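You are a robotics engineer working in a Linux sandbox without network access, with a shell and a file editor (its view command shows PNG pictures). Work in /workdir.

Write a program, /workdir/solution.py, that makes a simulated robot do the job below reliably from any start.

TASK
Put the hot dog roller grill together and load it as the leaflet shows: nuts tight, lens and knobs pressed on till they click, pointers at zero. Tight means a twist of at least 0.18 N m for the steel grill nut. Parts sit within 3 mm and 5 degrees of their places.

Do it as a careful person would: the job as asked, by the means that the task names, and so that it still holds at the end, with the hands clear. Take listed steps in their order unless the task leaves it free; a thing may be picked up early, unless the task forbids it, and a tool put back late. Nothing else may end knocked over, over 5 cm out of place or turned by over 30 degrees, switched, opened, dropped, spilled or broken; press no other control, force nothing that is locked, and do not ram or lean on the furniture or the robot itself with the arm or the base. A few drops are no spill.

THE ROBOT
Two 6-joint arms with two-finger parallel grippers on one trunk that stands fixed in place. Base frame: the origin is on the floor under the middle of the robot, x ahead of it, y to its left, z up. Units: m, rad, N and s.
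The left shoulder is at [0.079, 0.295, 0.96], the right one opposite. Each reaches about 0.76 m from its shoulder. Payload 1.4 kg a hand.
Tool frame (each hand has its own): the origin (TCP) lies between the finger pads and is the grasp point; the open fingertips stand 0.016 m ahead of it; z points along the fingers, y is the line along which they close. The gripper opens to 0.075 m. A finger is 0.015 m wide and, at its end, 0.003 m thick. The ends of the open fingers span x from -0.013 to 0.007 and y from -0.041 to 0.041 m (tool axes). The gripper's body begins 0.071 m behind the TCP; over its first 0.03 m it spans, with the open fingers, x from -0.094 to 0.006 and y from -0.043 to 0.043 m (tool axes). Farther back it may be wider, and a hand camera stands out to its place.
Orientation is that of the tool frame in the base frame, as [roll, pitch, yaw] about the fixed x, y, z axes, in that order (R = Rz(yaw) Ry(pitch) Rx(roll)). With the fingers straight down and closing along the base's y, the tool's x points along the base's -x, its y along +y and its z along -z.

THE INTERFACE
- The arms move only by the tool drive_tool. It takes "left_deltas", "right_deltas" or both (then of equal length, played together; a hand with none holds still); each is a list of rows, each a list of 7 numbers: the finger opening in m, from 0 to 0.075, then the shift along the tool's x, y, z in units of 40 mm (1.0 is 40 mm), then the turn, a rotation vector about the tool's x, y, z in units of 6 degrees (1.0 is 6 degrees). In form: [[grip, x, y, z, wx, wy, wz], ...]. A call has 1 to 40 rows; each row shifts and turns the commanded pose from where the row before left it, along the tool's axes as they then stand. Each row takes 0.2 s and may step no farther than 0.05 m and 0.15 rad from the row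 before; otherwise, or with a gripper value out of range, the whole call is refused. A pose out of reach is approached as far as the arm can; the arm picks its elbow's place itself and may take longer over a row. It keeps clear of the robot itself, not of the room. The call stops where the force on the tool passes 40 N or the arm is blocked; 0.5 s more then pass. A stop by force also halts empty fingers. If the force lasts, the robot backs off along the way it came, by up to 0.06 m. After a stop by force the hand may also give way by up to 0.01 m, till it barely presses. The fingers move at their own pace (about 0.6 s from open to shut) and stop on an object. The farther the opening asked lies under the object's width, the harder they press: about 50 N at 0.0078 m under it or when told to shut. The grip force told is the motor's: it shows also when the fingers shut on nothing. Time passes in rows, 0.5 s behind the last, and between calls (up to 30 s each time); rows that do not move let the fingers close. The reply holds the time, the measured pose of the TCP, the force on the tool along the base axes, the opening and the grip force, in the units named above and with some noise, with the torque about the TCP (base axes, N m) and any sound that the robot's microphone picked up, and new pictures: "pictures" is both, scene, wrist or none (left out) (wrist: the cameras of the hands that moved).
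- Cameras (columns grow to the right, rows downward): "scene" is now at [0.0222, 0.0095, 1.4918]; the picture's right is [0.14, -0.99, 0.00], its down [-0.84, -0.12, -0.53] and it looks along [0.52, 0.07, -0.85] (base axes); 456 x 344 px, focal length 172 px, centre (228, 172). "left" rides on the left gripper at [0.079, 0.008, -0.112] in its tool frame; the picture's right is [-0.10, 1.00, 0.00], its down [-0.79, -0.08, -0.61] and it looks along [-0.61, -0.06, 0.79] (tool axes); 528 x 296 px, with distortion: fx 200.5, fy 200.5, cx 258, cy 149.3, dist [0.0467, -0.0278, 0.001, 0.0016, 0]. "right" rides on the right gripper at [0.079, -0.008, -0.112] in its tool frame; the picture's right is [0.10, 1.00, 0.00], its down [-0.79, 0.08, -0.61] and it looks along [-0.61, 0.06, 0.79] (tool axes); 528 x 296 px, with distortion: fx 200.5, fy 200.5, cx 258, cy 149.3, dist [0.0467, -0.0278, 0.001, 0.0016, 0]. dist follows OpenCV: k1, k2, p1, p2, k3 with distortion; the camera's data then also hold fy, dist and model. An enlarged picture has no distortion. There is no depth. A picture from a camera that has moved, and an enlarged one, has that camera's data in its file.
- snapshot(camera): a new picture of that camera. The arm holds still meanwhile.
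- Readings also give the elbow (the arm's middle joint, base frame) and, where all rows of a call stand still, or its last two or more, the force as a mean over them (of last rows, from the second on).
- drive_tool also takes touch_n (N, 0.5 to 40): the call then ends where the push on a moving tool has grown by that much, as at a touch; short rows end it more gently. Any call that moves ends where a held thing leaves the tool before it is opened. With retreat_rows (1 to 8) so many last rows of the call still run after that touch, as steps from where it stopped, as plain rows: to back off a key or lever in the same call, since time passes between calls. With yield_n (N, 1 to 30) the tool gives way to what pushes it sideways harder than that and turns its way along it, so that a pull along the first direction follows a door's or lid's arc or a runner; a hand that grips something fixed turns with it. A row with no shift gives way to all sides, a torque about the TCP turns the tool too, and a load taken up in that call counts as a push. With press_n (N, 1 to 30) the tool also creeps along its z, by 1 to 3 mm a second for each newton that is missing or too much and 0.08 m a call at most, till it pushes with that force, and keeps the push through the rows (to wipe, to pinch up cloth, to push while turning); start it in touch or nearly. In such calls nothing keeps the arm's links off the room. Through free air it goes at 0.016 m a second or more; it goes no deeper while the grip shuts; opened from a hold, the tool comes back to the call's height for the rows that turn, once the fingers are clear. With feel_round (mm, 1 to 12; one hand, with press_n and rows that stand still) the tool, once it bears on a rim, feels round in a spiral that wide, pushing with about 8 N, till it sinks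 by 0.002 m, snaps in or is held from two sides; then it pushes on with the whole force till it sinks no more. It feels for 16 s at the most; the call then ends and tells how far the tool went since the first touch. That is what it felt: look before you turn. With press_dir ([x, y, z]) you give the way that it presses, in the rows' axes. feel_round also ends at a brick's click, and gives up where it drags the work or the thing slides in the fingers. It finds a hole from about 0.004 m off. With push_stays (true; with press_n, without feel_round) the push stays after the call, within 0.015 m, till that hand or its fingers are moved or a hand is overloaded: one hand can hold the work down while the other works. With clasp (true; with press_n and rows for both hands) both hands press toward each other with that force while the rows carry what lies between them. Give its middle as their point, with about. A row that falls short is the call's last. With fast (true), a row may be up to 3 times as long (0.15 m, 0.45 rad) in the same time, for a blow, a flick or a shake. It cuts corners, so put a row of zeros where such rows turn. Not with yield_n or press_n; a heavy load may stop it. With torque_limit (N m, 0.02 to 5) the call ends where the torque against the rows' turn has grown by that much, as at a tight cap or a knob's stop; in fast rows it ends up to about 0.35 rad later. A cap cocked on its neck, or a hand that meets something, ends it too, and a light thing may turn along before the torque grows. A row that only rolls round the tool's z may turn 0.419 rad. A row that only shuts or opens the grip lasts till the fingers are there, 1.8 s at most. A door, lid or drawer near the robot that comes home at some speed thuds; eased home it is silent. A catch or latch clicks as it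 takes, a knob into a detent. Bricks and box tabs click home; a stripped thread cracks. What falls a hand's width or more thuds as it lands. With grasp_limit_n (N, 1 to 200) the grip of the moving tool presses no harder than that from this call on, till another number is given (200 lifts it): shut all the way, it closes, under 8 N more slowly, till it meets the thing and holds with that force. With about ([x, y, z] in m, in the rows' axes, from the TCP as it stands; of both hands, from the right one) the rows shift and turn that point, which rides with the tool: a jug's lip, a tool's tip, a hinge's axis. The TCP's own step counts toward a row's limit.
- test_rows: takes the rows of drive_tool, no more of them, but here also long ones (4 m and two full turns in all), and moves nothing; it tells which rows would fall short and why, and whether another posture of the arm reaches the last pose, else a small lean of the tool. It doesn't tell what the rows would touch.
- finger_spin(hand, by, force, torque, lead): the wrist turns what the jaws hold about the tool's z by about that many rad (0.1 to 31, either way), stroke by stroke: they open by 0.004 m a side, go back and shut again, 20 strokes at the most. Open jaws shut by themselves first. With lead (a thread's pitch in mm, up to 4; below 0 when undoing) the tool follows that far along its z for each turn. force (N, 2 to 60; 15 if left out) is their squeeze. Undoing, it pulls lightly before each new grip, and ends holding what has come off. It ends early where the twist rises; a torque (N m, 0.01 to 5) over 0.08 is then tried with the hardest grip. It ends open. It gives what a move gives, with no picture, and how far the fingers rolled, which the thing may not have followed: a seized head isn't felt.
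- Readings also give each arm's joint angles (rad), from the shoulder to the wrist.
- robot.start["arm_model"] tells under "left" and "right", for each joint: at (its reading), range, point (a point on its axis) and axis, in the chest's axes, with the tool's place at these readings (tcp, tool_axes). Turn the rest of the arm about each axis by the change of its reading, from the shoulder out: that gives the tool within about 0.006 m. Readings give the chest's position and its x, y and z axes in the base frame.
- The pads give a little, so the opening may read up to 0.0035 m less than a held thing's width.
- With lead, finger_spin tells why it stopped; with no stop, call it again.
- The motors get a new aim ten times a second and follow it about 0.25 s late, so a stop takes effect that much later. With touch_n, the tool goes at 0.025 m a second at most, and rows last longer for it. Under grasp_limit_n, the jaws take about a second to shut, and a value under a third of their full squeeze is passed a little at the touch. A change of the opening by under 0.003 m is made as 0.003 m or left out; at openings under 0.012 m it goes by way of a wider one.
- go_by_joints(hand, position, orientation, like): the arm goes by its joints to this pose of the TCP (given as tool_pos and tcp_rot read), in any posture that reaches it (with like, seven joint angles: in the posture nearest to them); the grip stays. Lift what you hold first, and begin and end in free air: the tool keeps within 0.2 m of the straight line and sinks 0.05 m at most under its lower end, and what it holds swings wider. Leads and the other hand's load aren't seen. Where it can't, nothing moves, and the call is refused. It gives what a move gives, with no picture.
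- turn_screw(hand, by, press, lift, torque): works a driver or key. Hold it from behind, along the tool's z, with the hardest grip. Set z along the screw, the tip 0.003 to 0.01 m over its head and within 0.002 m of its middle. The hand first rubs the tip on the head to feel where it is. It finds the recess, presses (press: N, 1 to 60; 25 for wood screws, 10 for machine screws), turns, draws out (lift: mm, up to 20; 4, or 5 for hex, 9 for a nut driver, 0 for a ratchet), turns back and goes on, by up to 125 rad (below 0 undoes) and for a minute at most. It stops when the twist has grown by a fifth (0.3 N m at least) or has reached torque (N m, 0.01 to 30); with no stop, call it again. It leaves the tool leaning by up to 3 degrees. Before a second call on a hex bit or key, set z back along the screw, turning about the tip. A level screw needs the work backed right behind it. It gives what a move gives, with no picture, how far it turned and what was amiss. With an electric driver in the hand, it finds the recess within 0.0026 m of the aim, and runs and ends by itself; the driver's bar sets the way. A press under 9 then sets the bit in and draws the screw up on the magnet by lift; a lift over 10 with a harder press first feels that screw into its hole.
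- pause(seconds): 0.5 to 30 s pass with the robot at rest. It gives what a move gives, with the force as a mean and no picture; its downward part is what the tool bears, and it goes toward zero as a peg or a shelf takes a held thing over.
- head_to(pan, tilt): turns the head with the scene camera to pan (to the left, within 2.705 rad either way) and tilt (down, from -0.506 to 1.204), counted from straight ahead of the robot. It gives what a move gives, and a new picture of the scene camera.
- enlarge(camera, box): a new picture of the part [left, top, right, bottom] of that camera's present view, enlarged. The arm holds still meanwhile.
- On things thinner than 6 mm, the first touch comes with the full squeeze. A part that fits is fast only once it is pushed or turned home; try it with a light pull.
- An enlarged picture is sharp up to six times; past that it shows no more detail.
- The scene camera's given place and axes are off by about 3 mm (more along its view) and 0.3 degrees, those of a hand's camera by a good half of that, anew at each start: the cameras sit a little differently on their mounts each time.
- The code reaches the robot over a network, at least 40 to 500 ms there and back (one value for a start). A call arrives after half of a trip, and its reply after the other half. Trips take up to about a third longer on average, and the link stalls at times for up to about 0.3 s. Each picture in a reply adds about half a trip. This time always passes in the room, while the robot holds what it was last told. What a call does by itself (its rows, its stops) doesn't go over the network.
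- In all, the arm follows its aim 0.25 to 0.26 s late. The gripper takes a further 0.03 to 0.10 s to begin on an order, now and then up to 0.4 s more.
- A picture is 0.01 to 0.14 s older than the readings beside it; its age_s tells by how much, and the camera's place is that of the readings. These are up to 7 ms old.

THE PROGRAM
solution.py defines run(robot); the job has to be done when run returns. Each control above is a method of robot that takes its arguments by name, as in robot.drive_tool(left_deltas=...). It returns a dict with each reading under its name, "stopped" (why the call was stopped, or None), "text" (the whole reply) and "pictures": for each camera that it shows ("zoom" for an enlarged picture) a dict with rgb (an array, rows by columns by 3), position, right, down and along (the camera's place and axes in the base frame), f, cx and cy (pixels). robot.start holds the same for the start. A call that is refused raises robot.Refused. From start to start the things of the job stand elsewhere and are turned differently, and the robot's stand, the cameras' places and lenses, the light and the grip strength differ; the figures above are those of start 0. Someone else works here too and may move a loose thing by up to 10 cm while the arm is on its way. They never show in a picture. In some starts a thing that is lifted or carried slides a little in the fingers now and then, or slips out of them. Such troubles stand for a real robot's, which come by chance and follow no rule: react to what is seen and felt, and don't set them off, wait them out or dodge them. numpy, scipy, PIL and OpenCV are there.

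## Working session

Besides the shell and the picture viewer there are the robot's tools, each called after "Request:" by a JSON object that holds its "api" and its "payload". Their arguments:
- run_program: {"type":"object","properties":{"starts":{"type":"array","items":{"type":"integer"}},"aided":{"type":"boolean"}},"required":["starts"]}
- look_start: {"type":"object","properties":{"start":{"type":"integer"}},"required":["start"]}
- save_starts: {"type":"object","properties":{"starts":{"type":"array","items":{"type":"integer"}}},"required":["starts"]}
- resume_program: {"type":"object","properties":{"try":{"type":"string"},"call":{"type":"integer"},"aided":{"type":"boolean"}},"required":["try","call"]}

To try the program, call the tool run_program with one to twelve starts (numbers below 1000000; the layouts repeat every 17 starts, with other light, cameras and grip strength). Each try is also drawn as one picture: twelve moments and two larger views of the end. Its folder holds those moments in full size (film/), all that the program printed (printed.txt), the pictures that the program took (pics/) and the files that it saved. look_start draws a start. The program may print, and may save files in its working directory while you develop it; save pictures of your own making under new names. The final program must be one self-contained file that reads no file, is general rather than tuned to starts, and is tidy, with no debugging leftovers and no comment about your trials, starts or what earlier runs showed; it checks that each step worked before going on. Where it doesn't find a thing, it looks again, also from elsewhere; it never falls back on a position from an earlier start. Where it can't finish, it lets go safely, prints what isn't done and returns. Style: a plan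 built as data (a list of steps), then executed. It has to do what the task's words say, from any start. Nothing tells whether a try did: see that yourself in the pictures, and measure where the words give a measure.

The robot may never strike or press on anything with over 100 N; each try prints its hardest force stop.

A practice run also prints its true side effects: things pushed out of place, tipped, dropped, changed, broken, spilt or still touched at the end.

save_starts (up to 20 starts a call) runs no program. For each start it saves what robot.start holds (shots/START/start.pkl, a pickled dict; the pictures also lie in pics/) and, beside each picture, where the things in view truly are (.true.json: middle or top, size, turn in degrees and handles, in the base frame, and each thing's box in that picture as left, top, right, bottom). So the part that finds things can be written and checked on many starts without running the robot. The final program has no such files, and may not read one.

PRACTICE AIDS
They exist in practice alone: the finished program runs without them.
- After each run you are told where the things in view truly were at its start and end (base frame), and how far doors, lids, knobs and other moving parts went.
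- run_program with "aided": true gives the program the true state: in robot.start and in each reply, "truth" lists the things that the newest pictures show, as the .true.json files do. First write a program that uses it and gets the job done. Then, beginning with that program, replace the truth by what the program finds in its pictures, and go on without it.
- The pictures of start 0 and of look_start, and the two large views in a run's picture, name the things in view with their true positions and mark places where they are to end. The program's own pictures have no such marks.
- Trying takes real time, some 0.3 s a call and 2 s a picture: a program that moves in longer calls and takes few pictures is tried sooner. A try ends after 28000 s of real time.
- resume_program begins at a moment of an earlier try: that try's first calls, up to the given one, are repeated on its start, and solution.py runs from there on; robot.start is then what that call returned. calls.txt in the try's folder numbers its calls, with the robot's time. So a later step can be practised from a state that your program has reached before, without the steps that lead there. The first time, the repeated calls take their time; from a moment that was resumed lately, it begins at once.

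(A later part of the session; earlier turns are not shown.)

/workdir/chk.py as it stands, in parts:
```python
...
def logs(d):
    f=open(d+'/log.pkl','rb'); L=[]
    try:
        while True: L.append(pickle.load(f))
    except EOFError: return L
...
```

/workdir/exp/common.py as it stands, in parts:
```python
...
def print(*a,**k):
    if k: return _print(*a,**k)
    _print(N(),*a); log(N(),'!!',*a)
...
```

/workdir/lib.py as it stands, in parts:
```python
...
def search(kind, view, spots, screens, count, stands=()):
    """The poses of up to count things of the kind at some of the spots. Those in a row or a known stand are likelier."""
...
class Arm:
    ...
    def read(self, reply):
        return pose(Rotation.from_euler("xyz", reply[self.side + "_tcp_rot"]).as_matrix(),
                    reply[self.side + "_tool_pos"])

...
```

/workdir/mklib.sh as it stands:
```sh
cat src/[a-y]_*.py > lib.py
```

```bash
cd /workdir; grep -n "OVER\|HEAD\|FACE\|face" runs/021_start36/trace.txt | head -50 | cut -c1-200; head -30 runs/021_start36/trace.txt | cut -c1-220; grep -n head_to runs/021_start36/calls.txt | head -20 | cut -c1-200
```

```text
63:#63 OVER share 0.73 n 215 off [-0.1 -0.9 -2.1 0.1 -0.1 -0.0]
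99:#94 OVER share 0.77 n 313 off [-0.1 -0.9 -2.3 0.1 -0.1 -0.1]
120:#110 OVER share 0.59 n 762 off [-1.5 -1.4 -0.6 0.2 -0.1 0.1]
147:#133 OVER share 0.59 n 761 off [-1.5 -1.5 -0.6 0.1 -0.1 0.1]
168:#152 OVER share 0.70 n 763 off [-1.3 -1.3 -0.6 0.2 -0.2 0.1]
202:#180 OVER share 0.70 n 597 off [-1.3 -1.3 -1.0 0.2 -0.1 0.1]
231:#203 OVER share 0.71 n 573 off [-1.3 -1.3 -1.0 0.1 -0.1 0.1]
246:#221 OVER share 0.25 n 67 off [-1.5 -1.6 -1.2 0.1 -0.0 -0.1]
260:#241 OVER share 0.66 n 657 off [-0.5 0.0 0.4 0.0 -0.1 0.0]
280:#257 OVER share 0.70 n 460 off [0.1 0.1 -0.3 -0.1 -0.2 -0.0]
285:#261 OVER share 0.70 n 423 off [-0.0 0.0 -0.3 -0.1 -0.1 -0.0]
299:#273 OVER share 0.71 n 429 off [0.1 0.1 -0.4 -0.1 -0.2 -0.0]
304:#277 OVER share 0.70 n 394 off [-0.0 0.0 -0.2 -0.1 -0.1 -0.0]
314:#285 OVER share 0.69 n 406 off [0.0 0.0 -0.3 -0.1 -0.1 -0.0]
319:#289 OVER share 0.69 n 382 off [-0.1 0.0 -0.2 -0.1 -0.1 0.0]
335:#303 OVER share 0.71 n 411 off [0.2 0.1 -0.4 -0.0 -0.2 0.0]
339:#306 OVER share 0.71 n 388 off [-0.0 0.0 -0.3 -0.1 -0.2 0.0]
344:#310 OVER share 0.73 n 360 off [0.1 0.1 -0.4 -0.1 -0.2 0.0]
359:#323 OVER share 0.72 n 363 off [0.0 0.0 -0.4 -0.1 -0.2 -0.0]
364:#327 OVER share 0.73 n 349 off [0.0 0.0 -0.4 -0.1 -0.1 -0.0]
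375:#336 OVER share 0.73 n 357 off [0.2 0.1 -0.6 -0.1 -0.2 0.0]
380:#340 OVER share 0.72 n 352 off [0.1 0.0 -0.4 -0.1 -0.2 -0.0]
395:#353 OVER share 0.71 n 385 off [0.1 0.1 -0.4 -0.1 -0.2 0.0]
422:#377 OVER share 0.64 n 660 off [-0.6 -0.0 0.5 0.0 -0.1 0.0]
439:#390 OVER share 0.70 n 456 off [0.1 0.1 -0.2 -0.0 -0.2 -0.0]
444:#394 OVER share 0.69 n 418 off [-0.1 0.0 -0.2 -0.1 -0.1 -0.0]
456:#404 OVER share 0.69 n 435 off [-0.1 -0.0 -0.2 -0.1 -0.1 -0.0]
461:#408 OVER share 0.69 n 403 off [-0.1 -0.0 -0.2 -0.1 -0.1 -0.0]
473:#418 OVER share 0.71 n 398 off [-0.0 0.0 -0.3 -0.1 -0.2 -0.0]
478:#422 OVER share 0.71 n 378 off [-0.2 -0.0 -0.1 -0.1 -0.1 -0.0]
494:#436 OVER share 0.72 n 399 off [0.0 0.0 -0.3 -0.1 -0.2 0.0]
524:#462 OVER share 0.70 n 446 off [0.0 0.0 -0.3 -0.1 -0.2 -0.0]
529:#466 OVER share 0.69 n 424 off [-0.0 0.0 -0.3 -0.1 -0.1 -0.0]
540:#475 OVER share 0.70 n 430 off [0.0 0.0 -0.3 -0.1 -0.1 -0.0]
546:#480 OVER share 0.69 n 405 off [-0.2 -0.0 -0.1 -0.1 -0.1 -0.0]
560:#492 OVER share 0.70 n 434 off [-0.0 0.0 -0.3 -0.1 -0.1 -0.0]
565:#496 OVER share 0.70 n 409 off [-0.0 0.0 -0.3 -0.1 -0.1 -0.0]
580:#509 OVER share 0.70 n 452 off [-0.1 0.0 -0.1 -0.0 -0.2 -0.0]
584:#512 OVER share 0.69 n 439 off [0.0 0.1 -0.2 -0.1 -0.2 0.0]
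590:#517 OVER share 0.71 n 384 off [-0.2 -0.0 -0.1 -0.1 -0.1 0.0]
602:#527 OVER share 0.71 n 385 off [0.1 0.1 -0.3 -0.0 -0.2 0.0]
607:#531 OVER share 0.72 n 361 off [0.1 0.0 -0.4 -0.1 -0.1 0.0]
619:#541 OVER share 0.71 n 373 off [0.1 0.0 -0.4 -0.0 -0.2 0.0]
624:#545 OVER share 0.72 n 362 off [-0.1 -0.0 -0.3 -0.1 -0.1 0.0]
640:#559 OVER share 0.71 n 390 off [0.2 0.1 -0.5 -0.1 -0.2 0.0]
668:#581 OVER share 0.70 n 405 off [-0.1 -0.0 -0.2 -0.1 -0.1 -0.0]
673:#585 OVER share 0.70 n 387 off [-0.1 -0.0 -0.2 -0.1 -0.1 -0.0]
687:#599 OVER share 0.70 n 387 off [-0.1 -0.0 -0.3 -0.1 -0.1 -0.0]
688:#600 OVER share 0.69 n 386 off [-0.2 -0.1 -0.2 -0.1 -0.1 -0.0]
694:#604 OVER share 0.69 n 412 off [-0.0 0.0 -0.4 -0.1 -0.1 -0.1]
#1  swing l q [-57 -17 115 80 90 0] miss [0.4 0.7 1.0 0.0 -0.3 0.2] t 3
#2  swing r q [-57 -17 114 80 90 -0] miss [-0.9 1.5 0.2 0.1 0.1 -0.5] t 6
#7  swing l q [-34 -28 74 35 90 -0] miss [-0.2 -2.4 1.8 0.1 -0.8 -0.6] t 16
#16   pointing -174.1
#16   pointing 133.2
#16   pointing 0.0
#16 !! [1, 4, 2, 2, 2, 2, 1, 1]
#16 == [1, 4, 2, 2, 2, 2, 1, 1]
#16 == STEP drip pan t 19 cpu 33
#17  swing l q [-6 -10 112 52 90 -0] miss [-1.4 0.2 -2.5 0.1 0.9 0.1] t 54
#18 SEE l fingers ok share 0.87 n 119 off [5.7 0.5 -0.3 -0.0 -0.1 0.1] sd [0.22 0.13 0.24 0.11 0.23 0.29] tool [0.0 0.0 -0.0 0.0 0.0 0.0] 0.0s
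#19 SEE l grill ok share 0.73 n 490 off [-15.6 -6.4 -19.3 0.8 5.1 -0.3] sd [0.31 0.17 0.35 0.13 0.15 0.09] tool [-7.9 9.8 10.5 -0.8 -5.0 0.3] 1.1s
#20 SEE l grill ok share 0.76 n 917 off [0.0 0.2 0.4 0.1 -0.0 0.0] sd [0.12 0.06 0.11 0.05 0.05 0.03] tool [0.2 0.5 -0.2 -0.1 0.0 -0.0] 0.1s
#21  swing l q [8 -14 145 15 99 -50] miss [-0.7 -0.1 0.2 0.3 -0.0 -0.2] t 59
#22 SEE l grill ok share 0.78 n 724 off [3.8 1.4 1.0 0.3 -0.1 0.2] sd [0.16 0.11 0.13 0.06 0.05 0.03] tool [-3.5 -0.2 -0.7 -0.3 0.2 -0.2] 0.9s
#23  swing l q [-10 1 120 38 90 55] miss [0.8 0.0 1.0 -0.3 0.4 0.3] t 64
#24 SEE l grill ok share 0.75 n 813 off [-0.5 -1.5 0.4 -0.3 -0.0 -0.0] sd [0.12 0.10 0.12 0.07 0.07 0.05] tool [0.6 0.5 -0.4 0.2 0.1 0.0] 0.1s
#24 >> pull drip pan left cost 17.2 tilt 40 push 0 [137.9 -322.7 0.3] yaw 36.7 way [-72 31 1] to [102.1 -291.8 0.6] yaw 14.5
#25  swing l q [11 68 54 26 75 -111] miss [3.1 -1.3 -0.6 -0.5 -0.6 -0.3] t 80
#26 SEE l pan ok share 0.94 n 115 off [5.8 1.3 6.6 -0.2 -0.7 -0.1] sd [0.42 1.96 1.89 0.40 0.33 0.21] tool [-3.8 -0.8 -5.6 0.1 0.6 -0.0] 0.4s
#26 >> pull drip pan left cost 20.4 tilt 50 push 0 [139.2 -323.5 0.3] yaw 36.6 way [-58 -7 0] to [97.2 -307.3 0.5] yaw 27.2
#27  swing l q [13 66 61 11 110 77] miss [1.6 0.1 0.0 0.1 -0.6 0.3] t 97
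#28 SEE l pan ok share 0.78 n 194 off [1.0 -0.4 1.2 -0.4 -0.4 -0.1] sd [0.81 0.35 0.41 0.16 0.14 0.21] tool [-0.5 0.5 -0.9 0.2 0.2 -0.0] 0.0s
#29   mv l way [18 -10 -22] miss [-0.7 -0.2 -1.8 -0.2 -0.1 0.2] lead [0 0 0] F [-3.3 0.2 0.7] M [-0.01 -0.01 -0.01] w 0.0
#30   mv l way [9 -5 -14] miss [-2.2 -0.4 -5.1 -0.1 0.1 0.3] lead [0 0 0] F [-0.5 -0.2 1.8] M [0.02 0.00 -0.02] w 0.0
#31   mv l way [-2 -0 -5] miss [-2.2 0.0 -3.3 0.2 0.7 -0.1] lead [-2 -0 -4] F [-3.8 0.3 0.6] M [0.01 0.03 -0.02] w 0.0
#32   mv l way [-21 -2 -3] miss [-7.6 -1.6 -4.9 0.6 2.1 -0.5] lead [-3 -0 -6] F [3.1 0.4 1.9] M [0.01 0.03 -0.01] w 0.0 push [0.0 0.0 0.0]
#33   mv l way [-27 -4 -5] miss [-5.5 -0.2 -5.9 0.9 2.7 -0.7] lead [-7 -1 -8] F [2.1 -0.6 2.1] M [0.02 -0.06 0.01] w 0.0 push [0.0 0.0 0.0]
#34   mv l way [-25 -2 -6] miss [-5.7 0.7 -6.9 1.3 3.4 -0.9] lead [-10 -1 -11] F [2.4 -0.5 0.9] M [0.00 -0.05 -0.01] w 0.0 push [0.0 0.0 0.0]
#35   mv l way [-6 1 -7] miss [-5.2 0.6 -6.0 1.5 4.1 -0.8] lead [-12 -1 -15] F [1.4 -1.1 1.5] M [0.01 -0.03 -0.03] w 0.0
3:3 7.5 s head_to
14:14 19.4 s head_to
39:39 116.8 s head_to
211:211 382.0 s head_to
226:226 420.6 s head_to
233:233 423.8 s head_to
773:773 1013.8 s head_to
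780:780 1017.0 s head_to
790:790 1039.6 s head_to
797:797 1042.8 s head_to
```

```bash
cd /workdir; sed -n 228,285p runs/021_start36/trace.txt | cut -c1-200; python3 - <<'E'
import sys; sys.path.insert(0,'.')
from chk import *
for n,name,k,r in logs('runs/021_start36'):
    if name=='head_to': print(n,k,r['pictures']['scene']['position'],r.get('head pan, tilt'))
E
```

```text
#200  jaws l 27.0 -> 27.0 f 0 moved [-0.1 -0.0 0.0 -0.0 0.0 0.0] F [-0.9 -0.6 0.2]
#201   mv l way [-3 -3 35] miss [1.6 -2.2 5.6 0.0 -0.6 -0.0] lead [0 0 0] F [-1.2 -1.3 -0.8] M [0.02 -0.03 -0.02] w 27.0
#202 SEE l grill ok share 0.79 n 453 off [-0.8 -0.3 -1.0 0.0 0.1 -0.1] sd [0.12 0.13 0.17 0.07 0.06 0.05] tool [0.4 0.4 1.0 -0.0 -0.1 0.1] 0.1s
#203 OVER share 0.71 n 573 off [-1.3 -1.3 -1.0 0.1 -0.1 0.1]
#203 << check roller share 0.57 n 207 off [-0.1 -0.1 0.7 0.2 0.2 -0.1] sd [0.17 0.17 0.32 0.53 0.53 0.14] [56.4 -0.0 76.7] yaw -90.1
#203 == STEP roller 3 t 373 cpu 99
#204  swing l q [-35 -28 75 34 90 -0] miss [-1.2 -3.5 3.4 0.2 -0.5 -0.6] t 379
#213 << sight roller none
#214  swing l q [-6 -25 123 70 92 4] miss [-2.1 -1.6 -1.4 0.2 0.6 0.0] t 397
#215 << sight roller [-186.1 -163.3 19.9] yaw -2.2
#215 >> pick roller left cost 3.0 hold [-26 0 10] tilt 10 lean 0 [-186.1 -163.3 19.9] yaw -2.2
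#215 >> take_hold roller left
#216  swing l q [28 46 78 58 100 70] miss [1.0 -2.1 -1.8 0.3 -0.1 0.2] t 401
#217 SEE l roller FAIL share 0.24 n 129 off [12.6 -8.1 -9.9 0.6 -0.8 -0.6] sd [0.97 0.54 3.04 0.99 1.08 0.30] tool [0.0 0.0 0.0 0.0 0.0 0.0] 0.3s
#217 !! roller 3: the roller isn't where it was
#217 >> recover {'keep_hold': True}
#219  jaws l 36.0 -> 36.0 f 0 moved [-0.1 0.0 -0.1 -0.0 0.0 0.0] F [0.4 0.0 0.1]
#220   mv l way [-0 0 35] miss [1.7 -0.7 6.3 -0.2 -0.5 0.1] lead [0 0 0] F [0.2 1.1 -0.1] M [0.02 -0.02 0.00] w 36.0
#221 OVER share 0.25 n 67 off [-1.5 -1.6 -1.2 0.1 -0.0 -0.1]
#222  swing l q [-57 -17 114 80 90 0] miss [-1.6 -2.6 0.4 -0.4 -0.3 0.2] t 411
#223 >> find_again roller [-178.6 -155.3 19.9] yaw -2.3
#224 << sight roller none
#225  swing l q [-35 -29 75 34 90 -0] miss [-1.0 -3.6 4.9 0.4 -0.7 -0.7] t 418
#235 << sight roller [-60.4 344.3 19.9] yaw 0.6
#235 >> pick roller left cost 3.1 hold [-24 0 9] tilt 0 lean 0 [-60.4 344.3 19.9] yaw 0.6
#235 >> take_hold roller left
#236  swing l q [-58 15 128 40 91 -13] miss [-4.7 -1.8 -0.3 -0.3 0.7 -0.2] t 440
#237 SEE l roller FAIL share 0.30 n 153 off [-1.2 -6.5 -0.6 -0.3 0.1 -1.6] sd [0.18 0.18 0.97 0.41 0.40 0.17] tool [0.0 0.0 0.0 0.0 0.0 0.0] 0.3s
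#237 !! roller 3: the roller isn't where it was
#237 >> recover {'keep_hold': False}
#239  jaws l 36.0 -> 36.0 f 0 moved [-0.0 -0.0 -0.0 -0.0 0.0 -0.0] F [-1.8 0.1 -0.3]
#240   mv l way [-0 0 35] miss [-0.5 -0.4 3.3 0.4 -0.2 -0.1] lead [0 0 0] F [0.7 -0.3 -0.2] M [0.00 -0.02 -0.03] w 36.0
#241 OVER share 0.66 n 657 off [-0.5 0.0 0.4 0.0 -0.1 0.0]
#241 >> find_again roller [-60.4 344.3 19.9] yaw 0.6
#242  swing l q [-34 -29 75 34 91 -0] miss [-0.7 -1.9 2.4 -0.2 -0.3 -0.5] t 450
#243 << sight roller [-60.0 348.2 19.9] yaw 0.3
#243 >> pick roller left cost 3.1 hold [-24 0 9] tilt 0 lean 0 [-60.0 348.2 19.9] yaw 0.3
#243 >> take_hold roller left
#244  swing l q [-59 16 128 40 91 -14] miss [-3.6 -1.5 0.6 -0.1 0.4 0.0] t 457
#245 SEE l roller ok share 0.36 n 131 off [-1.3 14.0 1.2 0.6 0.0 -0.0] sd [0.23 0.23 0.92 0.41 0.39 0.22] tool [-0.4 -3.5 -1.0 -0.6 -0.0 -0.0] 0.3s
#246   mv l way [-6 12 -24] miss [-1.5 0.7 0.4 0.1 0.2 0.1] lead [0 0 0] F [-0.1 -0.4 -0.1] M [-0.02 0.01 -0.02] w 36.0
#247   mv l way [-2 1 -20] miss [-2.0 -2.5 -1.6 -0.3 0.4 0.1] lead [-1 0 0] F [-0.8 -0.3 0.5] M [0.00 0.00 -0.02] w 36.0
#248   mv l way [-2 -2 -2] miss [0.6 -0.0 1.5 0.2 -0.3 -0.0] lead [-2 -1 -1] F [-1.0 -0.2 -0.6] M [0.01 0.00 0.02] w 36.0
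#249   mv l way [1 -0 1] miss [0.4 -0.2 1.4 0.1 -0.2 0.0] lead [-2 -1 0] F [0.4 -0.4 -0.3] M [-0.03 0.04 -0.02] w 36.0
#250   mv l way [0 -0 1] miss [0.6 0.2 1.3 0.2 -0.2 0.0] lead [-2 -1 1] F [0.3 0.4 0.0] M [-0.02 0.00 0.03] w 36.0
#251   mv l way [1 0 1] miss [0.5 -0.0 -0.2 -0.2 -0.0 0.0] lead [-1 -1 2] F [0.4 0.1 -0.4] M [-0.02 -0.01 0.01] w 36.0
#252  jaws l 0.0 -> 21.1 f 51 moved [-0.1 -0.1 0.1 -0.0 0.0 0.0] F [0.1 -0.7 -0.7]
#253   mv l way [0 -0 35] miss [0.2 0.8 4.2 0.5 -0.3 -0.0] lead [0 0 0] F [0.3 0.6 -1.4] M [0.02 0.06 -0.02] w 21.1
#254 SEE l roller ok share 0.61 n 112 off [0.8 1.1 0.4 -0.3 0.3 0.2] sd [0.24 0.22 1.36 1.17 1.18 0.18] tool [0.0 0.0 0.0 0.0 0.0 0.0] 0.3s
#255  swing l q [-3 40 78 62 95 -49] miss [3.2 0.4 3.7 0.5 -0.5 0.0] t 472
#256 SEE l roller ok share 0.66 n 102 off [-0.1 -0.0 0.3 0.0 0.0 -0.0] sd [0.20 0.19 1.37 1.21 1.21 0.12] tool [-0.0 -0.0 0.0 -0.0 0.0 -0.0] 0.3s
#256 SEE l grill FAIL share 0.35 n 359 off [9.9 0.4 3.1 0.2 -1.5 -0.0] sd [0.24 0.22 0.33 0.14 0.09 0.10] tool [0.0 0.0 0.0 0.0 0.0 0.0] 0.5s
#257 OVER share 0.70 n 460 off [0.1 0.1 -0.3 -0.1 -0.2 -0.0]
#258   mv l way [1 -2 -14] miss [-0.4 -0.2 -5.9 0.3 0.4 0.0] lead [0 0 0] F [-1.5 -0.4 -0.7] M [-0.06 0.04 -0.06] w 21.1
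#259   mv l way [-0 -0 -12] miss [-0.5 -0.2 2.2 0.3 -0.3 0.1] lead [-0 -0 -5] F [-0.2 0.0 -0.1] M [-0.03 0.00 -0.07] w 21.1
#260 SEE l roller ok share 0.58 n 101 off [0.2 -0.1 -0.6 -0.4 -0.5 -0.1] sd [0.23 0.18 1.52 1.20 1.19 0.12] tool [0.0 -0.0 -0.0 -0.0 0.0 -0.0] 0.3s
#260 SEE l grill FAIL share 0.29 n 366 off [6.0 4.3 1.3 0.6 -0.9 0.2] sd [0.33 0.28 0.37 0.13 0.10 0.12] tool [0.0 0.0 0.0 0.0 0.0 0.0] 0.5s
#261 OVER share 0.70 n 423 off [-0.0 0.0 -0.3 -0.1 -0.1 -0.0]
3 {'pan': -0.05630977660750718, 'tilt': 0.9449249113008256} [ 0.03 -0.    1.5 ] [-0.056, 0.946]
14 {'pan': 1.5261798831453213, 'tilt': 0.9075896235958374} [-0.04  0.08  1.5 ] [1.525, 0.908]
39 {'pan': 0.16247880866521042, 'tilt': 0.7584086531186506} [0.04 0.01 1.51] [0.164, 0.759]
211 {'pan': 1.5412967451202766, 'tilt': 0.9314241204053989} [-0.04  0.07  1.5 ] [1.543, 0.93]
226 {'pan': -0.17172264445134353, 'tilt': 0.793150225320338} [ 0.03 -0.01  1.51] [-0.171, 0.792]
233 {'pan': 1.5398294776026604, 'tilt': 0.90736999716543} [-0.04  0.08  1.5 ] [1.538, 0.908]
773 {'pan': -0.1736532972685366, 'tilt': 0.794291846466081} [ 0.03 -0.01  1.51] [-0.173, 0.792]
780 {'pan': 1.5396668040056822, 'tilt': 0.9072869678643795} [-0.04  0.08  1.5 ] [1.539, 0.908]
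790 {'pan': -0.1736367110306767, 'tilt': 0.7942917870818795} [ 0.03 -0.01  1.51] [-0.175, 0.792]
797 {'pan': 1.5396713605772059, 'tilt': 0.9072075180989007} [-0.04  0.08  1.5 ] [1.541, 0.908]
```

```bash
cd /workdir; python3 - <<'E'
import glob,re,numpy as np
for d in sorted(glob.glob('runs/0[12]*_start*/trace.txt')):
    L=[(m.group(1),float(m.group(2)),int(m.group(3))) for m in re.finditer(r'SEE . grill (\w+) share ([\d.]+) n (\d+)',open(d).read())]
    if len(L)<10: continue
    s=np.array([l[1] for l in L]); n=np.array([l[2] for l in L])
    print(d[5:18],len(L),'fail',sum(l[0]=='FAIL' for l in L),'pct',np.percentile(s,[0,2,10,50]).round(2),'minN',n.min(),[(l[1],l[2]) for l in L if l[1]<.55][:8])
E
cat mock2.py | head -80; cat pm.sh
```

```text
014_start7/tr 17 fail 0 pct [0.55 0.56 0.59 0.71] minN 76 []
015_start3/tr 12 fail 0 pct [0.65 0.65 0.66 0.71] minN 169 []
015_start7/tr 14 fail 0 pct [0.54 0.55 0.56 0.66] minN 52 [(0.54, 466)]
015_start9/tr 24 fail 0 pct [0.58 0.6  0.64 0.71] minN 59 []
016_start7/tr 16 fail 0 pct [0.57 0.58 0.6  0.65] minN 242 []
017_start2/tr 18 fail 0 pct [0.69 0.7  0.72 0.76] minN 316 []
017_start6/tr 46 fail 0 pct [0.56 0.58 0.63 0.72] minN 40 []
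017_start7/tr 62 fail 1 pct [0.1  0.4  0.59 0.66] minN 79 [(0.1, 79), (0.42, 405), (0.47, 697), (0.39, 464), (0.43, 659)]
019_start17/t 76 fail 7 pct [0.04 0.26 0.64 0.76] minN 4 [(0.34, 17), (0.52, 92), (0.19, 200), (0.54, 24), (0.04, 4), (0.48, 5)]
019_start19/t 95 fail 4 pct [0.   0.   0.68 0.78] minN 0 [(0.0, 0), (0.25, 95), (0.0, 0), (0.0, 0)]
019_start23/t 119 fail 0 pct [0.51 0.58 0.63 0.73] minN 42 [(0.51, 86)]
019_start24/t 81 fail 2 pct [0.04 0.43 0.66 0.74] minN 5 [(0.04, 5), (0.41, 8), (0.45, 23)]
020_start20/t 71 fail 3 pct [0.   0.22 0.61 0.72] minN 1 [(0.53, 75), (0.2, 4), (0.0, 1), (0.45, 17), (0.26, 10)]
020_start22/t 84 fail 1 pct [0.08 0.47 0.56 0.69] minN 9 [(0.54, 82), (0.52, 82), (0.51, 33), (0.39, 27), (0.53, 48), (0.08, 9)]
020_start25/t 74 fail 4 pct [0.19 0.43 0.61 0.72] minN 4 [(0.19, 5), (0.32, 13)]
020_start29/t 72 fail 3 pct [0.   0.   0.62 0.74] minN 0 [(0.0, 0), (0.0, 1), (0.0, 1)]
021_start34/t 67 fail 0 pct [0.42 0.45 0.6  0.72] minN 14 [(0.44, 53), (0.51, 19), (0.42, 23), (0.48, 16)]
021_start36/t 117 fail 77 pct [0.17 0.18 0.24 0.32] minN 81 [(0.35, 359), (0.29, 366), (0.29, 346), (0.28, 349), (0.29, 314), (0.3, 337), (0.29, 319), (0.27, 367)]
021_start37/t 30 fail 0 pct [0.49 0.51 0.53 0.62] minN 23 [(0.53, 673), (0.52, 805), (0.49, 278), (0.52, 312)]
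021_start38/t 67 fail 0 pct [0.41 0.48 0.6  0.72] minN 15 [(0.53, 52), (0.49, 54), (0.41, 25), (0.47, 32)]
"""dry run of solution.py with its tracing wrappers"""
import re,sys
src=open('/workdir/mock.py').read()
src=src.replace("open('/workdir/lib.py')","open('/workdir/solution.py')").split("Job.overview=lambda")[0]
src=src.replace("s.job=None; s.worst","s.job=None; s.worst")
exec(src)
START,SEED=int(sys.argv[1]),0; RNG=np.random.default_rng(0)
def head_to(s,**k): return dict(s.start)
Robot.head_to=head_to
Job.survey=survey; Job.find_again=find_again; Arm.give=lambda s,q,w=None:np.zeros(6); Job.wring=lambda *a:True
S._locate=lambda shape,T,*a,**k:Fit(T,np.eye(6)*1e-8,0.8,100)
robot=Robot(START); _b=S.begin
def begin(r): robot.job=_b(r); return robot.job
S.begin=begin
_mp=S.make_plan; S.make_plan=lambda:[s for s in _mp() if any(w in s.name for w in sys.argv[2].split(','))]
S.run(robot); os.system('grep -c . trace.txt; grep "!!" trace.txt | head; ls | wc -l')
# parallel mock
export OMP_NUM_THREADS=1 OPENBLAS_NUM_THREADS=1; sh mklib.sh; echo "$@" | tr ' ' '\n' | timeout 560 xargs -P2 -n1 python3 mock.py 2>&1 | sort -n
```

```bash
cd /workdir; python3 - <<'E'
import glob,re,numpy as np,collections
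C=collections.defaultdict(list)
for d in sorted(glob.glob('runs/019_start*/trace.txt')+glob.glob('runs/02[01]_start*/trace.txt')):
    if '36' in d: continue
    step=''
    for l in open(d):
        m=re.search(r'== STEP (.*) t \d',l)
        if m: step=m.group(1)
        m=re.search(r'(#\d+) SEE . grill (\w+) share ([\d.]+) n (\d+) off (.*?\]).*tool (.*?\])',l)
        if m and (int(m.group(4))<60 or float(m.group(3))<.5): print(d[5:16],step,*m.groups())
E
cat mock.py
```

```text
019_start17 left axle cover #230 FAIL 0.84 11 [0.2 0.0 0.1 -0.0 -0.0 0.0] [0.0 0.0 0.0 0.0 0.0 0.0]
019_start17 left axle cover #234 FAIL 0.34 17 [0.4 0.7 0.0 0.1 -0.0 0.0] [0.0 0.0 0.0 0.0 0.0 0.0]
019_start17 left axle cover #245 FAIL 0.94 9 [0.4 -0.7 0.6 -0.1 -0.1 -0.0] [0.0 0.0 0.0 0.0 0.0 0.0]
019_start17 left axle cover #249 FAIL 0.95 6 [-0.3 -0.2 -0.2 -0.0 0.0 -0.0] [0.0 0.0 0.0 0.0 0.0 0.0]
019_start17 left axle cover #261 ok 0.83 19 [-0.3 -0.4 -0.1 -0.0 0.0 -0.0] [0.1 0.3 0.2 0.0 -0.0 0.0]
019_start17 left nut #329 ok 0.59 42 [-0.1 1.8 -0.4 0.2 0.1 0.1] [0.2 -1.3 0.1 -0.2 -0.1 -0.1]
019_start17 right nut #420 FAIL 0.19 200 [5.0 -0.3 0.1 -0.1 -0.7 0.1] [0.0 0.0 0.0 0.0 0.0 0.0]
019_start17 right nut #496 ok 0.93 19 [-1.4 1.3 0.1 0.1 0.1 0.1] [0.8 -1.0 0.2 -0.1 -0.1 -0.1]
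019_start17 wiener 1 #753 ok 0.54 24 [1.0 0.2 0.5 0.0 -0.2 -0.0] [-0.6 -0.0 -0.7 -0.0 0.2 0.0]
019_start17 wiener 1 #756 FAIL 0.04 4 [-0.0 -0.0 -0.0 -0.0 0.0 -0.0] [0.0 0.0 0.0 0.0 0.0 0.0]
019_start17 wiener 1 #769 FAIL 0.48 5 [-0.2 0.0 -0.1 -0.0 0.0 0.0] [0.0 0.0 0.0 0.0 0.0 0.0]
019_start19 left axle cover #332 ok 0.72 54 [0.2 -0.5 -0.1 -0.0 -0.0 -0.1] [-0.3 0.3 0.1 0.0 0.0 0.1]
019_start19 right nut #495 ok 0.83 51 [0.2 -0.3 -0.2 -0.0 -0.0 -0.0] [-0.1 0.3 0.1 0.0 0.0 0.0]
019_start19 right nut #504 ok 0.73 54 [0.4 -0.4 -0.0 -0.1 -0.1 -0.0] [-0.2 0.4 -0.1 0.1 0.1 0.0]
019_start19 right nut #507 FAIL 0.00 0 [0.0 0.0 0.0 0.0 0.0 0.0] [0.0 0.0 0.0 0.0 0.0 0.0]
019_start19 right nut #574 FAIL 0.25 95 [0.3 -0.2 0.1 -0.0 -0.1 0.0] [0.0 0.0 0.0 0.0 0.0 0.0]
019_start19 right nut #579 FAIL 0.00 0 [0.0 0.0 0.0 0.0 0.0 0.0] [0.0 0.0 0.0 0.0 0.0 0.0]
019_start19 right nut #596 FAIL 0.00 0 [0.0 0.0 0.0 0.0 0.0 0.0] [0.0 0.0 0.0 0.0 0.0 0.0]
019_start23 left nut #388 ok 0.65 42 [0.1 -0.1 -0.0 -0.0 -0.0 -0.0] [-0.1 0.1 0.0 0.0 0.0 0.0]
019_start23 right nut #469 ok 0.74 55 [0.1 0.4 0.3 0.0 -0.0 0.0] [-0.1 -0.4 -0.2 -0.0 0.0 -0.0]
019_start23 right nut #543 ok 0.78 42 [-0.9 0.9 0.0 0.1 0.1 0.1] [0.5 -0.8 0.1 -0.1 -0.1 -0.1]
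019_start24 left axle cover #222 ok 0.73 34 [0.6 0.3 0.3 0.0 -0.1 0.1] [-0.3 -0.3 -0.4 -0.0 0.1 -0.1]
019_start24 left axle cover #225 ok 0.82 41 [-0.2 0.1 0.2 -0.0 0.0 -0.0] [0.1 -0.1 -0.2 -0.0 -0.0 0.0]
019_start24 left axle cover #240 ok 0.92 16 [0.2 0.1 0.2 0.0 -0.0 0.0] [-0.1 -0.1 -0.2 -0.0 0.0 -0.0]
019_start24 left nut #359 ok 0.67 48 [-0.8 1.0 -0.8 0.1 0.2 0.0] [0.5 -0.7 0.6 -0.1 -0.2 -0.0]
019_start24 left nut #423 ok 0.66 58 [-3.3 0.4 -2.1 0.2 0.4 -0.3] [1.5 0.1 1.9 -0.2 -0.4 0.3]
019_start24 right nut #527 ok 0.88 37 [-0.2 0.5 -0.2 -0.0 -0.1 0.1] [0.1 -0.6 0.1 0.0 0.1 -0.1]
019_start24 wiener 1 #721 ok 0.62 21 [-1.1 0.4 0.0 0.0 0.1 0.1] [0.7 -0.4 0.2 -0.0 -0.1 -0.1]
019_start24 wiener 1 #724 FAIL 0.04 5 [0.0 0.0 0.0 0.0 -0.0 0.0] [0.0 0.0 0.0 0.0 0.0 0.0]
019_start24 wiener 1 #736 ok 0.76 14 [1.4 0.0 0.9 0.0 -0.2 -0.1] [-0.9 0.1 -1.1 -0.1 0.2 0.1]
019_start24 wiener 2 #749 ok 0.55 23 [0.6 0.0 0.2 0.0 -0.1 -0.0] [-0.4 0.0 -0.3 -0.0 0.1 0.0]
019_start24 wiener 2 #752 ok 0.59 17 [0.2 0.2 0.3 0.0 -0.1 0.0] [-0.1 -0.1 -0.4 -0.0 0.1 -0.0]
019_start24 wiener 2 #763 ok 0.67 27 [-0.1 0.3 0.0 0.0 -0.0 0.1] [0.1 -0.3 -0.0 -0.0 0.0 -0.1]
019_start24 wiener 3 #832 ok 0.57 30 [0.7 -0.3 0.0 -0.0 -0.1 -0.1] [-0.5 0.3 -0.1 0.0 0.1 0.1]
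019_start24 wiener 3 #835 FAIL 0.41 8 [0.3 0.1 0.4 0.0 -0.1 0.0] [0.0 0.0 0.0 0.0 0.0 0.0]
019_start24 wiener 3 #843 ok 0.45 23 [0.5 0.2 0.6 0.1 -0.1 0.0] [-0.3 -0.1 -0.6 -0.0 0.1 -0.0]
020_start20 left nut #338 ok 0.81 59 [0.7 -0.2 0.5 -0.0 -0.1 0.0] [-0.4 0.1 -0.4 0.0 0.1 -0.0]
020_start20 left nut #354 ok 0.63 40 [0.6 -0.7 0.3 -0.1 -0.1 0.0] [-0.4 0.4 -0.1 0.1 0.1 -0.0]
020_start20 right nut #515 ok 0.92 33 [-1.0 1.1 0.1 0.1 0.1 0.1] [0.5 -0.8 0.1 -0.1 -0.1 -0.1]
020_start20 wiener 1 #652 ok 0.64 19 [0.5 0.7 1.0 0.1 -0.1 0.0] [-0.3 -0.5 -1.0 -0.1 0.1 -0.0]
020_start20 wiener 1 #657 FAIL 0.20 4 [0.0 0.1 0.1 0.0 -0.0 0.0] [0.0 0.0 0.0 0.0 0.0 0.0]
020_start20 wiener 1 #669 FAIL 0.00 1 [0.0 0.0 0.0 0.0 0.0 0.0] [0.0 0.0 0.0 0.0 0.0 0.0]
020_start20 wiener 2 #680 ok 0.60 22 [-0.6 0.7 0.4 0.1 0.0 0.1] [0.4 -0.5 -0.3 -0.1 -0.0 -0.1]
020_start20 wiener 2 #684 ok 0.45 17 [0.5 0.0 0.4 0.0 -0.1 -0.0] [-0.3 0.0 -0.4 -0.0 0.1 0.0]
020_start20 wiener 2 #691 FAIL 0.26 10 [0.4 -0.1 0.2 0.0 -0.1 -0.0] [0.0 0.0 0.0 0.0 0.0 0.0]
020_start20 wiener 3 #714 ok 0.55 24 [0.2 0.0 0.2 0.0 -0.0 -0.0] [-0.1 0.0 -0.2 -0.0 0.0 0.0]
020_start22 left axle cover #374 ok 0.70 13 [0.4 0.3 0.2 0.0 -0.1 -0.0] [-0.2 -0.2 -0.3 -0.0 0.1 0.0]
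020_start22 left axle cover #377 ok 0.79 13 [-0.2 -0.3 0.0 -0.0 0.0 0.0] [0.1 0.2 0.0 0.0 -0.0 -0.0]
020_start22 left axle cover #388 ok 0.77 12 [0.2 0.4 0.0 0.0 -0.0 0.0] [-0.1 -0.3 -0.1 -0.0 0.0 -0.0]
020_start22 left nut #513 ok 0.80 59 [-0.2 -0.6 0.1 -0.1 0.0 -0.1] [0.0 0.4 0.1 0.1 -0.0 0.0]
020_start22 wiener 1 #811 ok 0.51 33 [-2.8 0.5 -0.8 0.1 0.4 0.0] [1.7 -0.4 1.3 -0.1 -0.4 -0.1]
020_start22 wiener 1 #840 ok 0.39 27 [0.0 -0.0 0.1 0.0 -0.0 -0.0] [-0.0 0.0 -0.1 -0.0 0.0 0.0]
020_start22 wiener 2 #860 ok 0.61 44 [-0.5 0.6 -0.3 0.1 0.1 -0.0] [0.3 -0.3 0.4 -0.1 -0.1 0.0]
020_start22 wiener 2 #871 ok 0.53 48 [-0.2 -0.6 -0.0 -0.1 0.0 -0.0] [0.1 0.4 0.0 0.1 -0.0 0.0]
020_start22 wiener 3 #886 ok 0.73 46 [0.0 0.4 0.0 0.0 -0.0 0.0] [-0.0 -0.3 -0.0 -0.0 0.0 -0.0]
020_start22 wiener 4 #906 ok 0.58 43 [1.5 0.1 0.3 0.0 -0.2 0.0] [-0.9 -0.1 -0.2 -0.0 0.2 0.0]
020_start22 wiener 4 #909 FAIL 0.08 9 [0.0 -0.1 0.0 -0.0 -0.0 -0.0] [0.0 0.0 0.0 0.0 0.0 0.0]
020_start22 wiener 4 #922 ok 0.67 44 [0.8 0.1 0.1 0.0 -0.1 0.0] [-0.5 -0.1 -0.1 -0.0 0.1 -0.0]
020_start25 left axle cover #234 ok 0.73 49 [-0.1 -0.1 0.1 -0.0 0.0 0.0] [0.1 0.0 -0.0 0.0 -0.0 -0.0]
020_start25 left nut #305 ok 0.64 53 [-0.7 0.3 -0.7 0.1 0.1 0.0] [0.4 -0.2 0.7 -0.0 -0.1 -0.0]
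020_start25 right nut #460 ok 0.98 20 [-0.3 1.2 0.7 0.1 -0.0 0.1] [0.2 -0.9 -0.5 -0.1 0.0 -0.1]
020_start25 wiener 1 #622 ok 0.61 24 [1.1 0.5 1.0 0.1 -0.2 -0.0] [-0.6 -0.2 -1.2 -0.1 0.2 0.0]
020_start25 wiener 1 #626 FAIL 0.19 5 [0.1 0.1 0.1 0.0 -0.0 0.0] [0.0 0.0 0.0 0.0 0.0 0.0]
020_start25 wiener 1 #637 FAIL 0.88 4 [0.6 -0.0 0.4 0.0 -0.1 -0.0] [0.0 0.0 0.0 0.0 0.0 0.0]
020_start25 wiener 2 #659 ok 0.66 20 [0.7 -0.4 0.2 -0.0 -0.1 -0.1] [-0.5 0.3 -0.2 0.0 0.1 0.1]
020_start25 wiener 2 #662 ok 0.58 17 [0.1 0.2 0.4 0.0 -0.0 0.0] [-0.0 -0.1 -0.4 -0.0 0.0 -0.0]
020_start25 wiener 2 #670 FAIL 0.57 9 [0.3 0.1 0.4 0.0 -0.0 0.0] [0.0 0.0 0.0 0.0 0.0 0.0]
020_start25 wiener 3 #681 ok 0.62 38 [0.5 0.2 0.1 0.0 -0.1 -0.0] [-0.3 -0.1 -0.1 -0.0 0.1 0.0]
020_start25 wiener 3 #684 FAIL 0.32 13 [0.0 0.0 0.1 0.0 -0.0 0.0] [0.0 0.0 0.0 0.0 0.0 0.0]
020_start25 wiener 3 #695 ok 0.61 37 [0.3 -0.2 0.6 0.0 -0.0 -0.1] [-0.2 0.2 -0.6 -0.0 0.0 0.1]
020_start29 left axle cover #232 ok 0.84 56 [0.1 -0.7 0.2 -0.1 -0.0 -0.1] [-0.2 0.6 -0.1 0.1 0.0 0.1]
020_start29 left nut #317 ok 0.88 43 [0.3 0.0 0.1 -0.0 -0.0 0.0] [-0.1 -0.0 -0.1 0.0 0.0 -0.0]
020_start29 right nut #390 ok 0.75 40 [0.5 -1.7 0.5 -0.2 -0.1 -0.1] [-0.0 1.2 -0.9 0.2 0.1 0.1]
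020_start29 right nut #393 ok 0.70 52 [0.2 -0.3 0.1 -0.0 -0.0 0.0] [-0.1 0.2 -0.2 0.0 0.0 -0.0]
020_start29 right nut #401 ok 0.71 39 [0.0 0.1 -0.0 0.0 0.0 -0.0] [0.0 -0.1 0.0 -0.0 -0.0 0.0]
020_start29 right nut #404 FAIL 0.00 0 [0.0 0.0 0.0 0.0 0.0 0.0] [0.0 0.0 0.0 0.0 0.0 0.0]
020_start29 right nut #495 ok 0.82 26 [0.2 -0.3 0.2 -0.0 -0.0 0.0] [-0.1 0.2 -0.3 0.0 0.0 -0.0]
020_start29 wiener 1 #646 ok 0.56 18 [-0.4 -0.4 0.3 -0.1 0.1 -0.0] [0.3 0.3 -0.2 0.1 -0.1 0.0]
020_start29 wiener 1 #649 FAIL 0.00 1 [0.0 0.0 0.0 0.0 0.0 0.0] [0.0 0.0 0.0 0.0 0.0 0.0]
020_start29 wiener 1 #662 FAIL 0.00 1 [0.0 0.0 0.0 0.0 -0.0 -0.0] [0.0 0.0 0.0 0.0 0.0 0.0]
020_start29 wiener 2 #681 ok 0.61 26 [0.2 -0.1 0.1 -0.0 -0.0 -0.0] [-0.1 0.1 -0.2 0.0 0.0 0.0]
020_start29 wiener 2 #684 ok 0.65 16 [-0.2 -0.2 0.1 -0.0 0.0 -0.0] [0.1 0.2 -0.1 0.0 -0.0 0.0]
020_start29 wiener 2 #694 ok 0.68 27 [0.2 -0.6 0.7 -0.1 -0.1 -0.1] [-0.1 0.4 -0.7 0.1 0.1 0.1]
020_start29 wiener 3 #707 ok 0.60 21 [-1.1 -0.7 0.1 -0.1 0.1 -0.1] [0.8 0.6 -0.0 0.1 -0.1 0.1]
020_start29 wiener 3 #710 ok 0.62 20 [0.4 0.2 0.2 0.0 -0.1 0.0] [-0.3 -0.2 -0.2 -0.0 0.1 -0.0]
020_start29 wiener 3 #722 ok 0.67 28 [-0.1 -0.4 0.5 -0.1 -0.0 -0.1] [0.1 0.3 -0.5 0.1 0.0 0.1]
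020_start29 wiener 4 #739 ok 0.74 49 [-0.8 0.9 0.4 0.0 0.0 0.1] [0.6 -0.7 -0.4 -0.0 -0.0 -0.1]
021_start34 left axle cover #265 ok 0.74 15 [1.1 0.3 0.8 -0.0 -0.1 0.1] [-0.6 -0.3 -0.8 0.0 0.1 -0.1]
021_start34 left axle cover #268 ok 0.83 23 [-0.3 -0.0 -0.1 -0.0 0.0 -0.0] [0.2 0.1 0.1 -0.0 -0.0 0.0]
021_start34 left axle cover #278 ok 0.89 18 [0.2 -0.0 0.2 -0.0 -0.0 0.0] [-0.1 0.0 -0.2 0.0 0.0 -0.0]
021_start34 left nut #341 ok 0.44 53 [0.3 1.5 0.4 0.1 -0.0 0.0] [-0.1 -1.1 -0.7 -0.1 0.0 -0.0]
021_start34 right nut #510 ok 0.82 25 [-1.5 1.0 -0.3 0.1 0.1 0.1] [0.8 -0.9 0.4 -0.1 -0.2 -0.1]
021_start34 wiener 1 #666 ok 0.51 19 [0.3 0.8 1.3 0.1 -0.1 0.0] [-0.1 -0.5 -1.3 -0.1 0.1 -0.0]
021_start34 wiener 1 #669 ok 0.42 23 [-0.1 0.3 0.5 0.1 -0.0 0.0] [0.1 -0.2 -0.5 -0.1 0.0 -0.0]
021_start34 wiener 2 #685 ok 0.57 28 [0.9 0.4 1.0 0.1 -0.2 -0.0] [-0.5 -0.2 -1.0 -0.1 0.2 0.0]
021_start34 wiener 2 #689 ok 0.67 14 [0.2 0.1 0.1 0.0 -0.0 0.0] [-0.1 -0.1 -0.1 -0.0 0.0 -0.0]
021_start34 wiener 3 #723 ok 0.58 24 [0.5 0.6 0.8 0.1 -0.1 0.0] [-0.3 -0.4 -0.7 -0.1 0.1 -0.0]
021_start34 wiener 3 #726 ok 0.48 16 [-0.3 0.1 -0.1 0.0 0.0 0.0] [0.2 -0.1 0.1 -0.0 -0.0 -0.0]
021_start34 wiener 4 #743 ok 0.68 37 [-0.6 0.7 0.2 0.0 0.0 0.1] [0.5 -0.5 -0.2 -0.0 -0.0 -0.1]
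021_start34 wiener 4 #746 ok 0.72 32 [-0.4 0.1 -0.1 0.0 0.0 0.0] [0.3 -0.1 0.1 -0.0 -0.0 -0.0]
021_start37 roller 1 #346 ok 0.49 278 [-0.7 0.2 0.4 0.1 -0.0 -0.0] [0.7 -0.1 -0.5 -0.1 0.0 0.0]
021_start37 left axle cover #494 ok 0.76 23 [0.6 -0.6 1.0 -0.1 -0.1 -0.0] [-0.4 0.4 -0.9 0.1 0.1 0.0]
021_start38 left nut #337 ok 0.53 52 [0.3 0.7 0.4 0.1 -0.0 0.0] [-0.1 -0.5 -0.5 -0.1 0.0 -0.0]
021_start38 left nut #402 ok 0.49 54 [-0.2 1.8 -0.9 0.2 0.1 0.1] [0.2 -1.3 0.6 -0.2 -0.1 -0.1]
021_start38 right nut #495 ok 0.86 37 [-0.7 1.0 0.2 0.1 0.1 0.1] [0.4 -0.7 0.0 -0.1 -0.1 -0.1]
021_start38 wiener 1 #635 ok 0.41 25 [1.1 0.9 1.7 0.2 -0.2 0.0] [-0.6 -0.6 -1.9 -0.2 0.2 -0.0]
021_start38 wiener 1 #640 ok 0.61 24 [0.9 -0.2 0.7 0.0 -0.1 -0.1] [-0.6 0.3 -0.8 -0.0 0.1 0.1]
021_start38 wiener 2 #660 ok 0.56 29 [0.9 0.8 1.5 0.1 -0.2 0.0] [-0.5 -0.5 -1.6 -0.1 0.2 -0.0]
021_start38 wiener 2 #664 ok 0.67 15 [-0.1 0.1 0.1 0.0 -0.0 0.0] [0.1 -0.1 -0.1 -0.0 -0.0 -0.0]
021_start38 wiener 3 #680 ok 0.47 32 [0.8 0.5 0.8 0.1 -0.1 0.0] [-0.5 -0.3 -0.8 -0.1 0.1 -0.0]
021_start38 wiener 3 #683 ok 0.56 17 [0.1 0.0 -0.0 0.0 -0.0 -0.0] [-0.1 -0.0 0.0 -0.0 0.0 0.0]
021_start38 wiener 4 #704 ok 0.71 36 [-0.4 1.1 0.4 0.1 0.0 0.2] [0.4 -0.8 -0.4 -0.1 -0.0 -0.2]
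021_start38 wiener 4 #708 ok 0.73 23 [0.1 -0.1 -0.1 -0.0 -0.0 -0.0] [-0.1 0.0 0.1 0.0 0.0 0.0]
"""kinematic stand-in: python3 mock.py START[:seed] ...  (runs the plan with perfect tracking and perfect sight)"""
import sys,os,pickle,json,glob,time,numpy as np,types
os.makedirs('/tmp/mock%d'%os.getpid(),exist_ok=True); os.chdir('/tmp/mock%d'%os.getpid())
S=types.ModuleType('sol'); sys.modules['sol']=S; exec(compile(open('/workdir/lib.py').read(),'lib.py','exec'),S.__dict__)
globals().update({k:v for k,v in S.__dict__.items() if not k.startswith('__')})
class Robot:
    class Refused(Exception): pass
    def __init__(s,n):
        s.start=pickle.load(open(f'/workdir/shots/{n}/start.pkl','rb')); s.state={k:v for k,v in s.start.items() if k!='pictures'}; s.state.update(stopped=None,text='',pictures={}); s.job=None; s.worst=(1,'')
        s.T={h:pose(Rotation.from_euler('xyz',s.start[h+'_tcp_rot']).as_matrix(),s.start[h+'_tool_pos']) for h in SIDES}
    def drive_tool(s,**k):
        for h in SIDES:
            for r in k.get(h+'_deltas',[]):
                d=np.array(r[1:])*np.repeat((0.04,6*DEG),3); assert norm(d[:3])<=0.05 and norm(d[3:])<=0.15,d
                s.T[h]=s.T[h]@nudged(np.eye(4),d); s.state['t']+=0.2; t=s.job.thing
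                s.state.update({h+'_tool_pos':s.T[h][:3,3].copy(),h+'_tcp_rot':Rotation.from_matrix(s.T[h][:3,:3]).as_euler('xyz'),h+'_gripper_width':r[0] or (t.kind.width*MM if t else 0),h+'_contact_force':np.zeros(3),h+'_moment':np.array([0,0,0.3]),h+'_gripper_force':50,'heard':'snap'*(r[0]==0 and not any(a.held for a in s.job.arms))})
        s.state['t']+=0.7; return dict(s.state)
    def enlarge(s,**k): s.state['t']+=0.3; return dict(stopped=None,text='',pictures={'zoom':dict(s.start['pictures'][k['camera']],dist=None)})
def scene_of(n,seed):
    tr=json.load(open(f'/workdir/shots/{n}/pics/000_scene.true.json'))['things']
    g=[t for t in tr if t['name']=='roller grill'][0]; G=at(*g['centre'][:2],0.74)@turn(EZ,(g['yaw']+90)*DEG)
    sc=Scene(G,G@(at(.136,-.006)@turn(EZ,-5.8*DEG) if n==15 else at(.114,-.002))); K={'pan':PAN,'roller':ROLLER,'cover':COVER,'guard':GUARD,'wiener':WIENER,'nut':NUT,'knob':KNOB}
    for t in tr:
        k=K.get(t['name'].split()[-1])
        if k:
            T=at(*t['centre'][:2],0.74+k.rest*MM)@turn(EZ,(t['yaw']+90*(k in(COVER,KNOB)))*DEG); sc.things.append(Thing(k,T,spread(1,1)))
            if k.stand: sc.fixtures.append((k.stand,T))
    for k,x,y in ((LENS,-.17,0),(KNOB,-.19,-.06),(NUT,-.16,-.12)): sc.things.append(Thing(k,G@at(x,y)@turn(EZ,n*1.3),spread(1,1)))
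    if seed:
        for t in sc.things:
            if t.kind in (PAN,COVER):
                for _ in range(200):
                    T=nudged(t.T,np.r_[RNG.uniform(-.04,.04,2),0,0,0,RNG.uniform(-1.57,1.57)])
                    if sc.room(t,T[None],0.01)[0]>0.008: t.T=T; break
    return sc
def survey(self):
    for arm in self.arms: arm.swing([PARKED],0.035)
    self.scene=scene_of(START,SEED)
def observe(self,shape,place,views,*a,**k): return Fit(place(self.x),np.eye(6)*1e-8,0.8,100)
def find_again(self,t):
    for _ in range(20):
        T=nudged(t.T,np.r_[RNG.normal(size=2)*0.005,0,0,0,RNG.normal()*6*DEG])
        if self.scene.room(t,T[None],0.005)[0]>0: t.T=T; break
    return t
S.pointing=lambda *a:np.eye(4)
Job.overview=lambda s:None; Job.wring=lambda *a:True; Job.survey=survey; Arm.observe=observe; Job.find_again=find_again; Arm.give=lambda s,q,w=None:np.zeros(6); S.locate=lambda shape,T,*a,**k:Fit(T,np.eye(6)*1e-8,0.8,100)
LINE=[]
def tr(name,f):
    g=getattr(Job,name)
    def h(self,p,*a): LINE.append(f(self,p)); return g(self,p,*a)
    setattr(Job,name,h)
def show(job,T): L=inv(job.scene.grill)@T; return f'({L[0,3]*1e3:.0f},{L[1,3]*1e3:.0f},{heading(L)/DEG%180:.0f})'
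tr('pick',lambda j,g:f'{g.arm.side[0]}{g.cost:.0f}'); tr('pull',lambda j,p:f'PULL{"top" if p.push else ""}{show(j,p.thing.T)*VERB}{show(j,p.end)*VERB}'); tr('relay',lambda j,r:f'RELAY{"air"*r.in_air}{show(j,r.tool@inv(r.first.hold))*VERB}')
VERB=int(os.environ.get('VERB',0)); ONLY=os.environ.get('ONLY','').split(',')
if __name__=='__main__':
    for a in sys.argv[1:]:
        START,SEED=(list(map(int,a.split(':')))+[0])[:2]; RNG=np.random.default_rng(START*100+SEED); robot=Robot(START); robot.job=job=Job(robot); job.survey(); LINE.clear(); t0=time.process_time(); last=None
        S.print=lambda *a:LINE.append('!!'+a[0]); job.recover=lambda **k:None
        for step in make_plan():
            home=job.scene.grill@at(*np.multiply(step.place[:3],MM))@turn(EZ,step.place[3]*DEG)
            if step.kind is not last: LINE.append('|'+step.kind.name.split()[-1][:3]); last=step.kind
            try:
                if not any(w in step.name for w in ONLY): raise KeyError
                job.carry_out(step,1)
            except (Trouble,KeyError) as e:
                if isinstance(e,Trouble): LINE.append(f'**FAIL {e} {show(job,job.scene.loose(step.kind)[0].T)}**')
                t=job.scene.loose(step.kind)[0]; t.T,t.placed=home,True
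                for arm in job.arms: arm.held=None
        print(a,' '.join(LINE),f't {robot.state["t"]:.0f} cpu {time.process_time()-t0:.0f}',flush=True)
```

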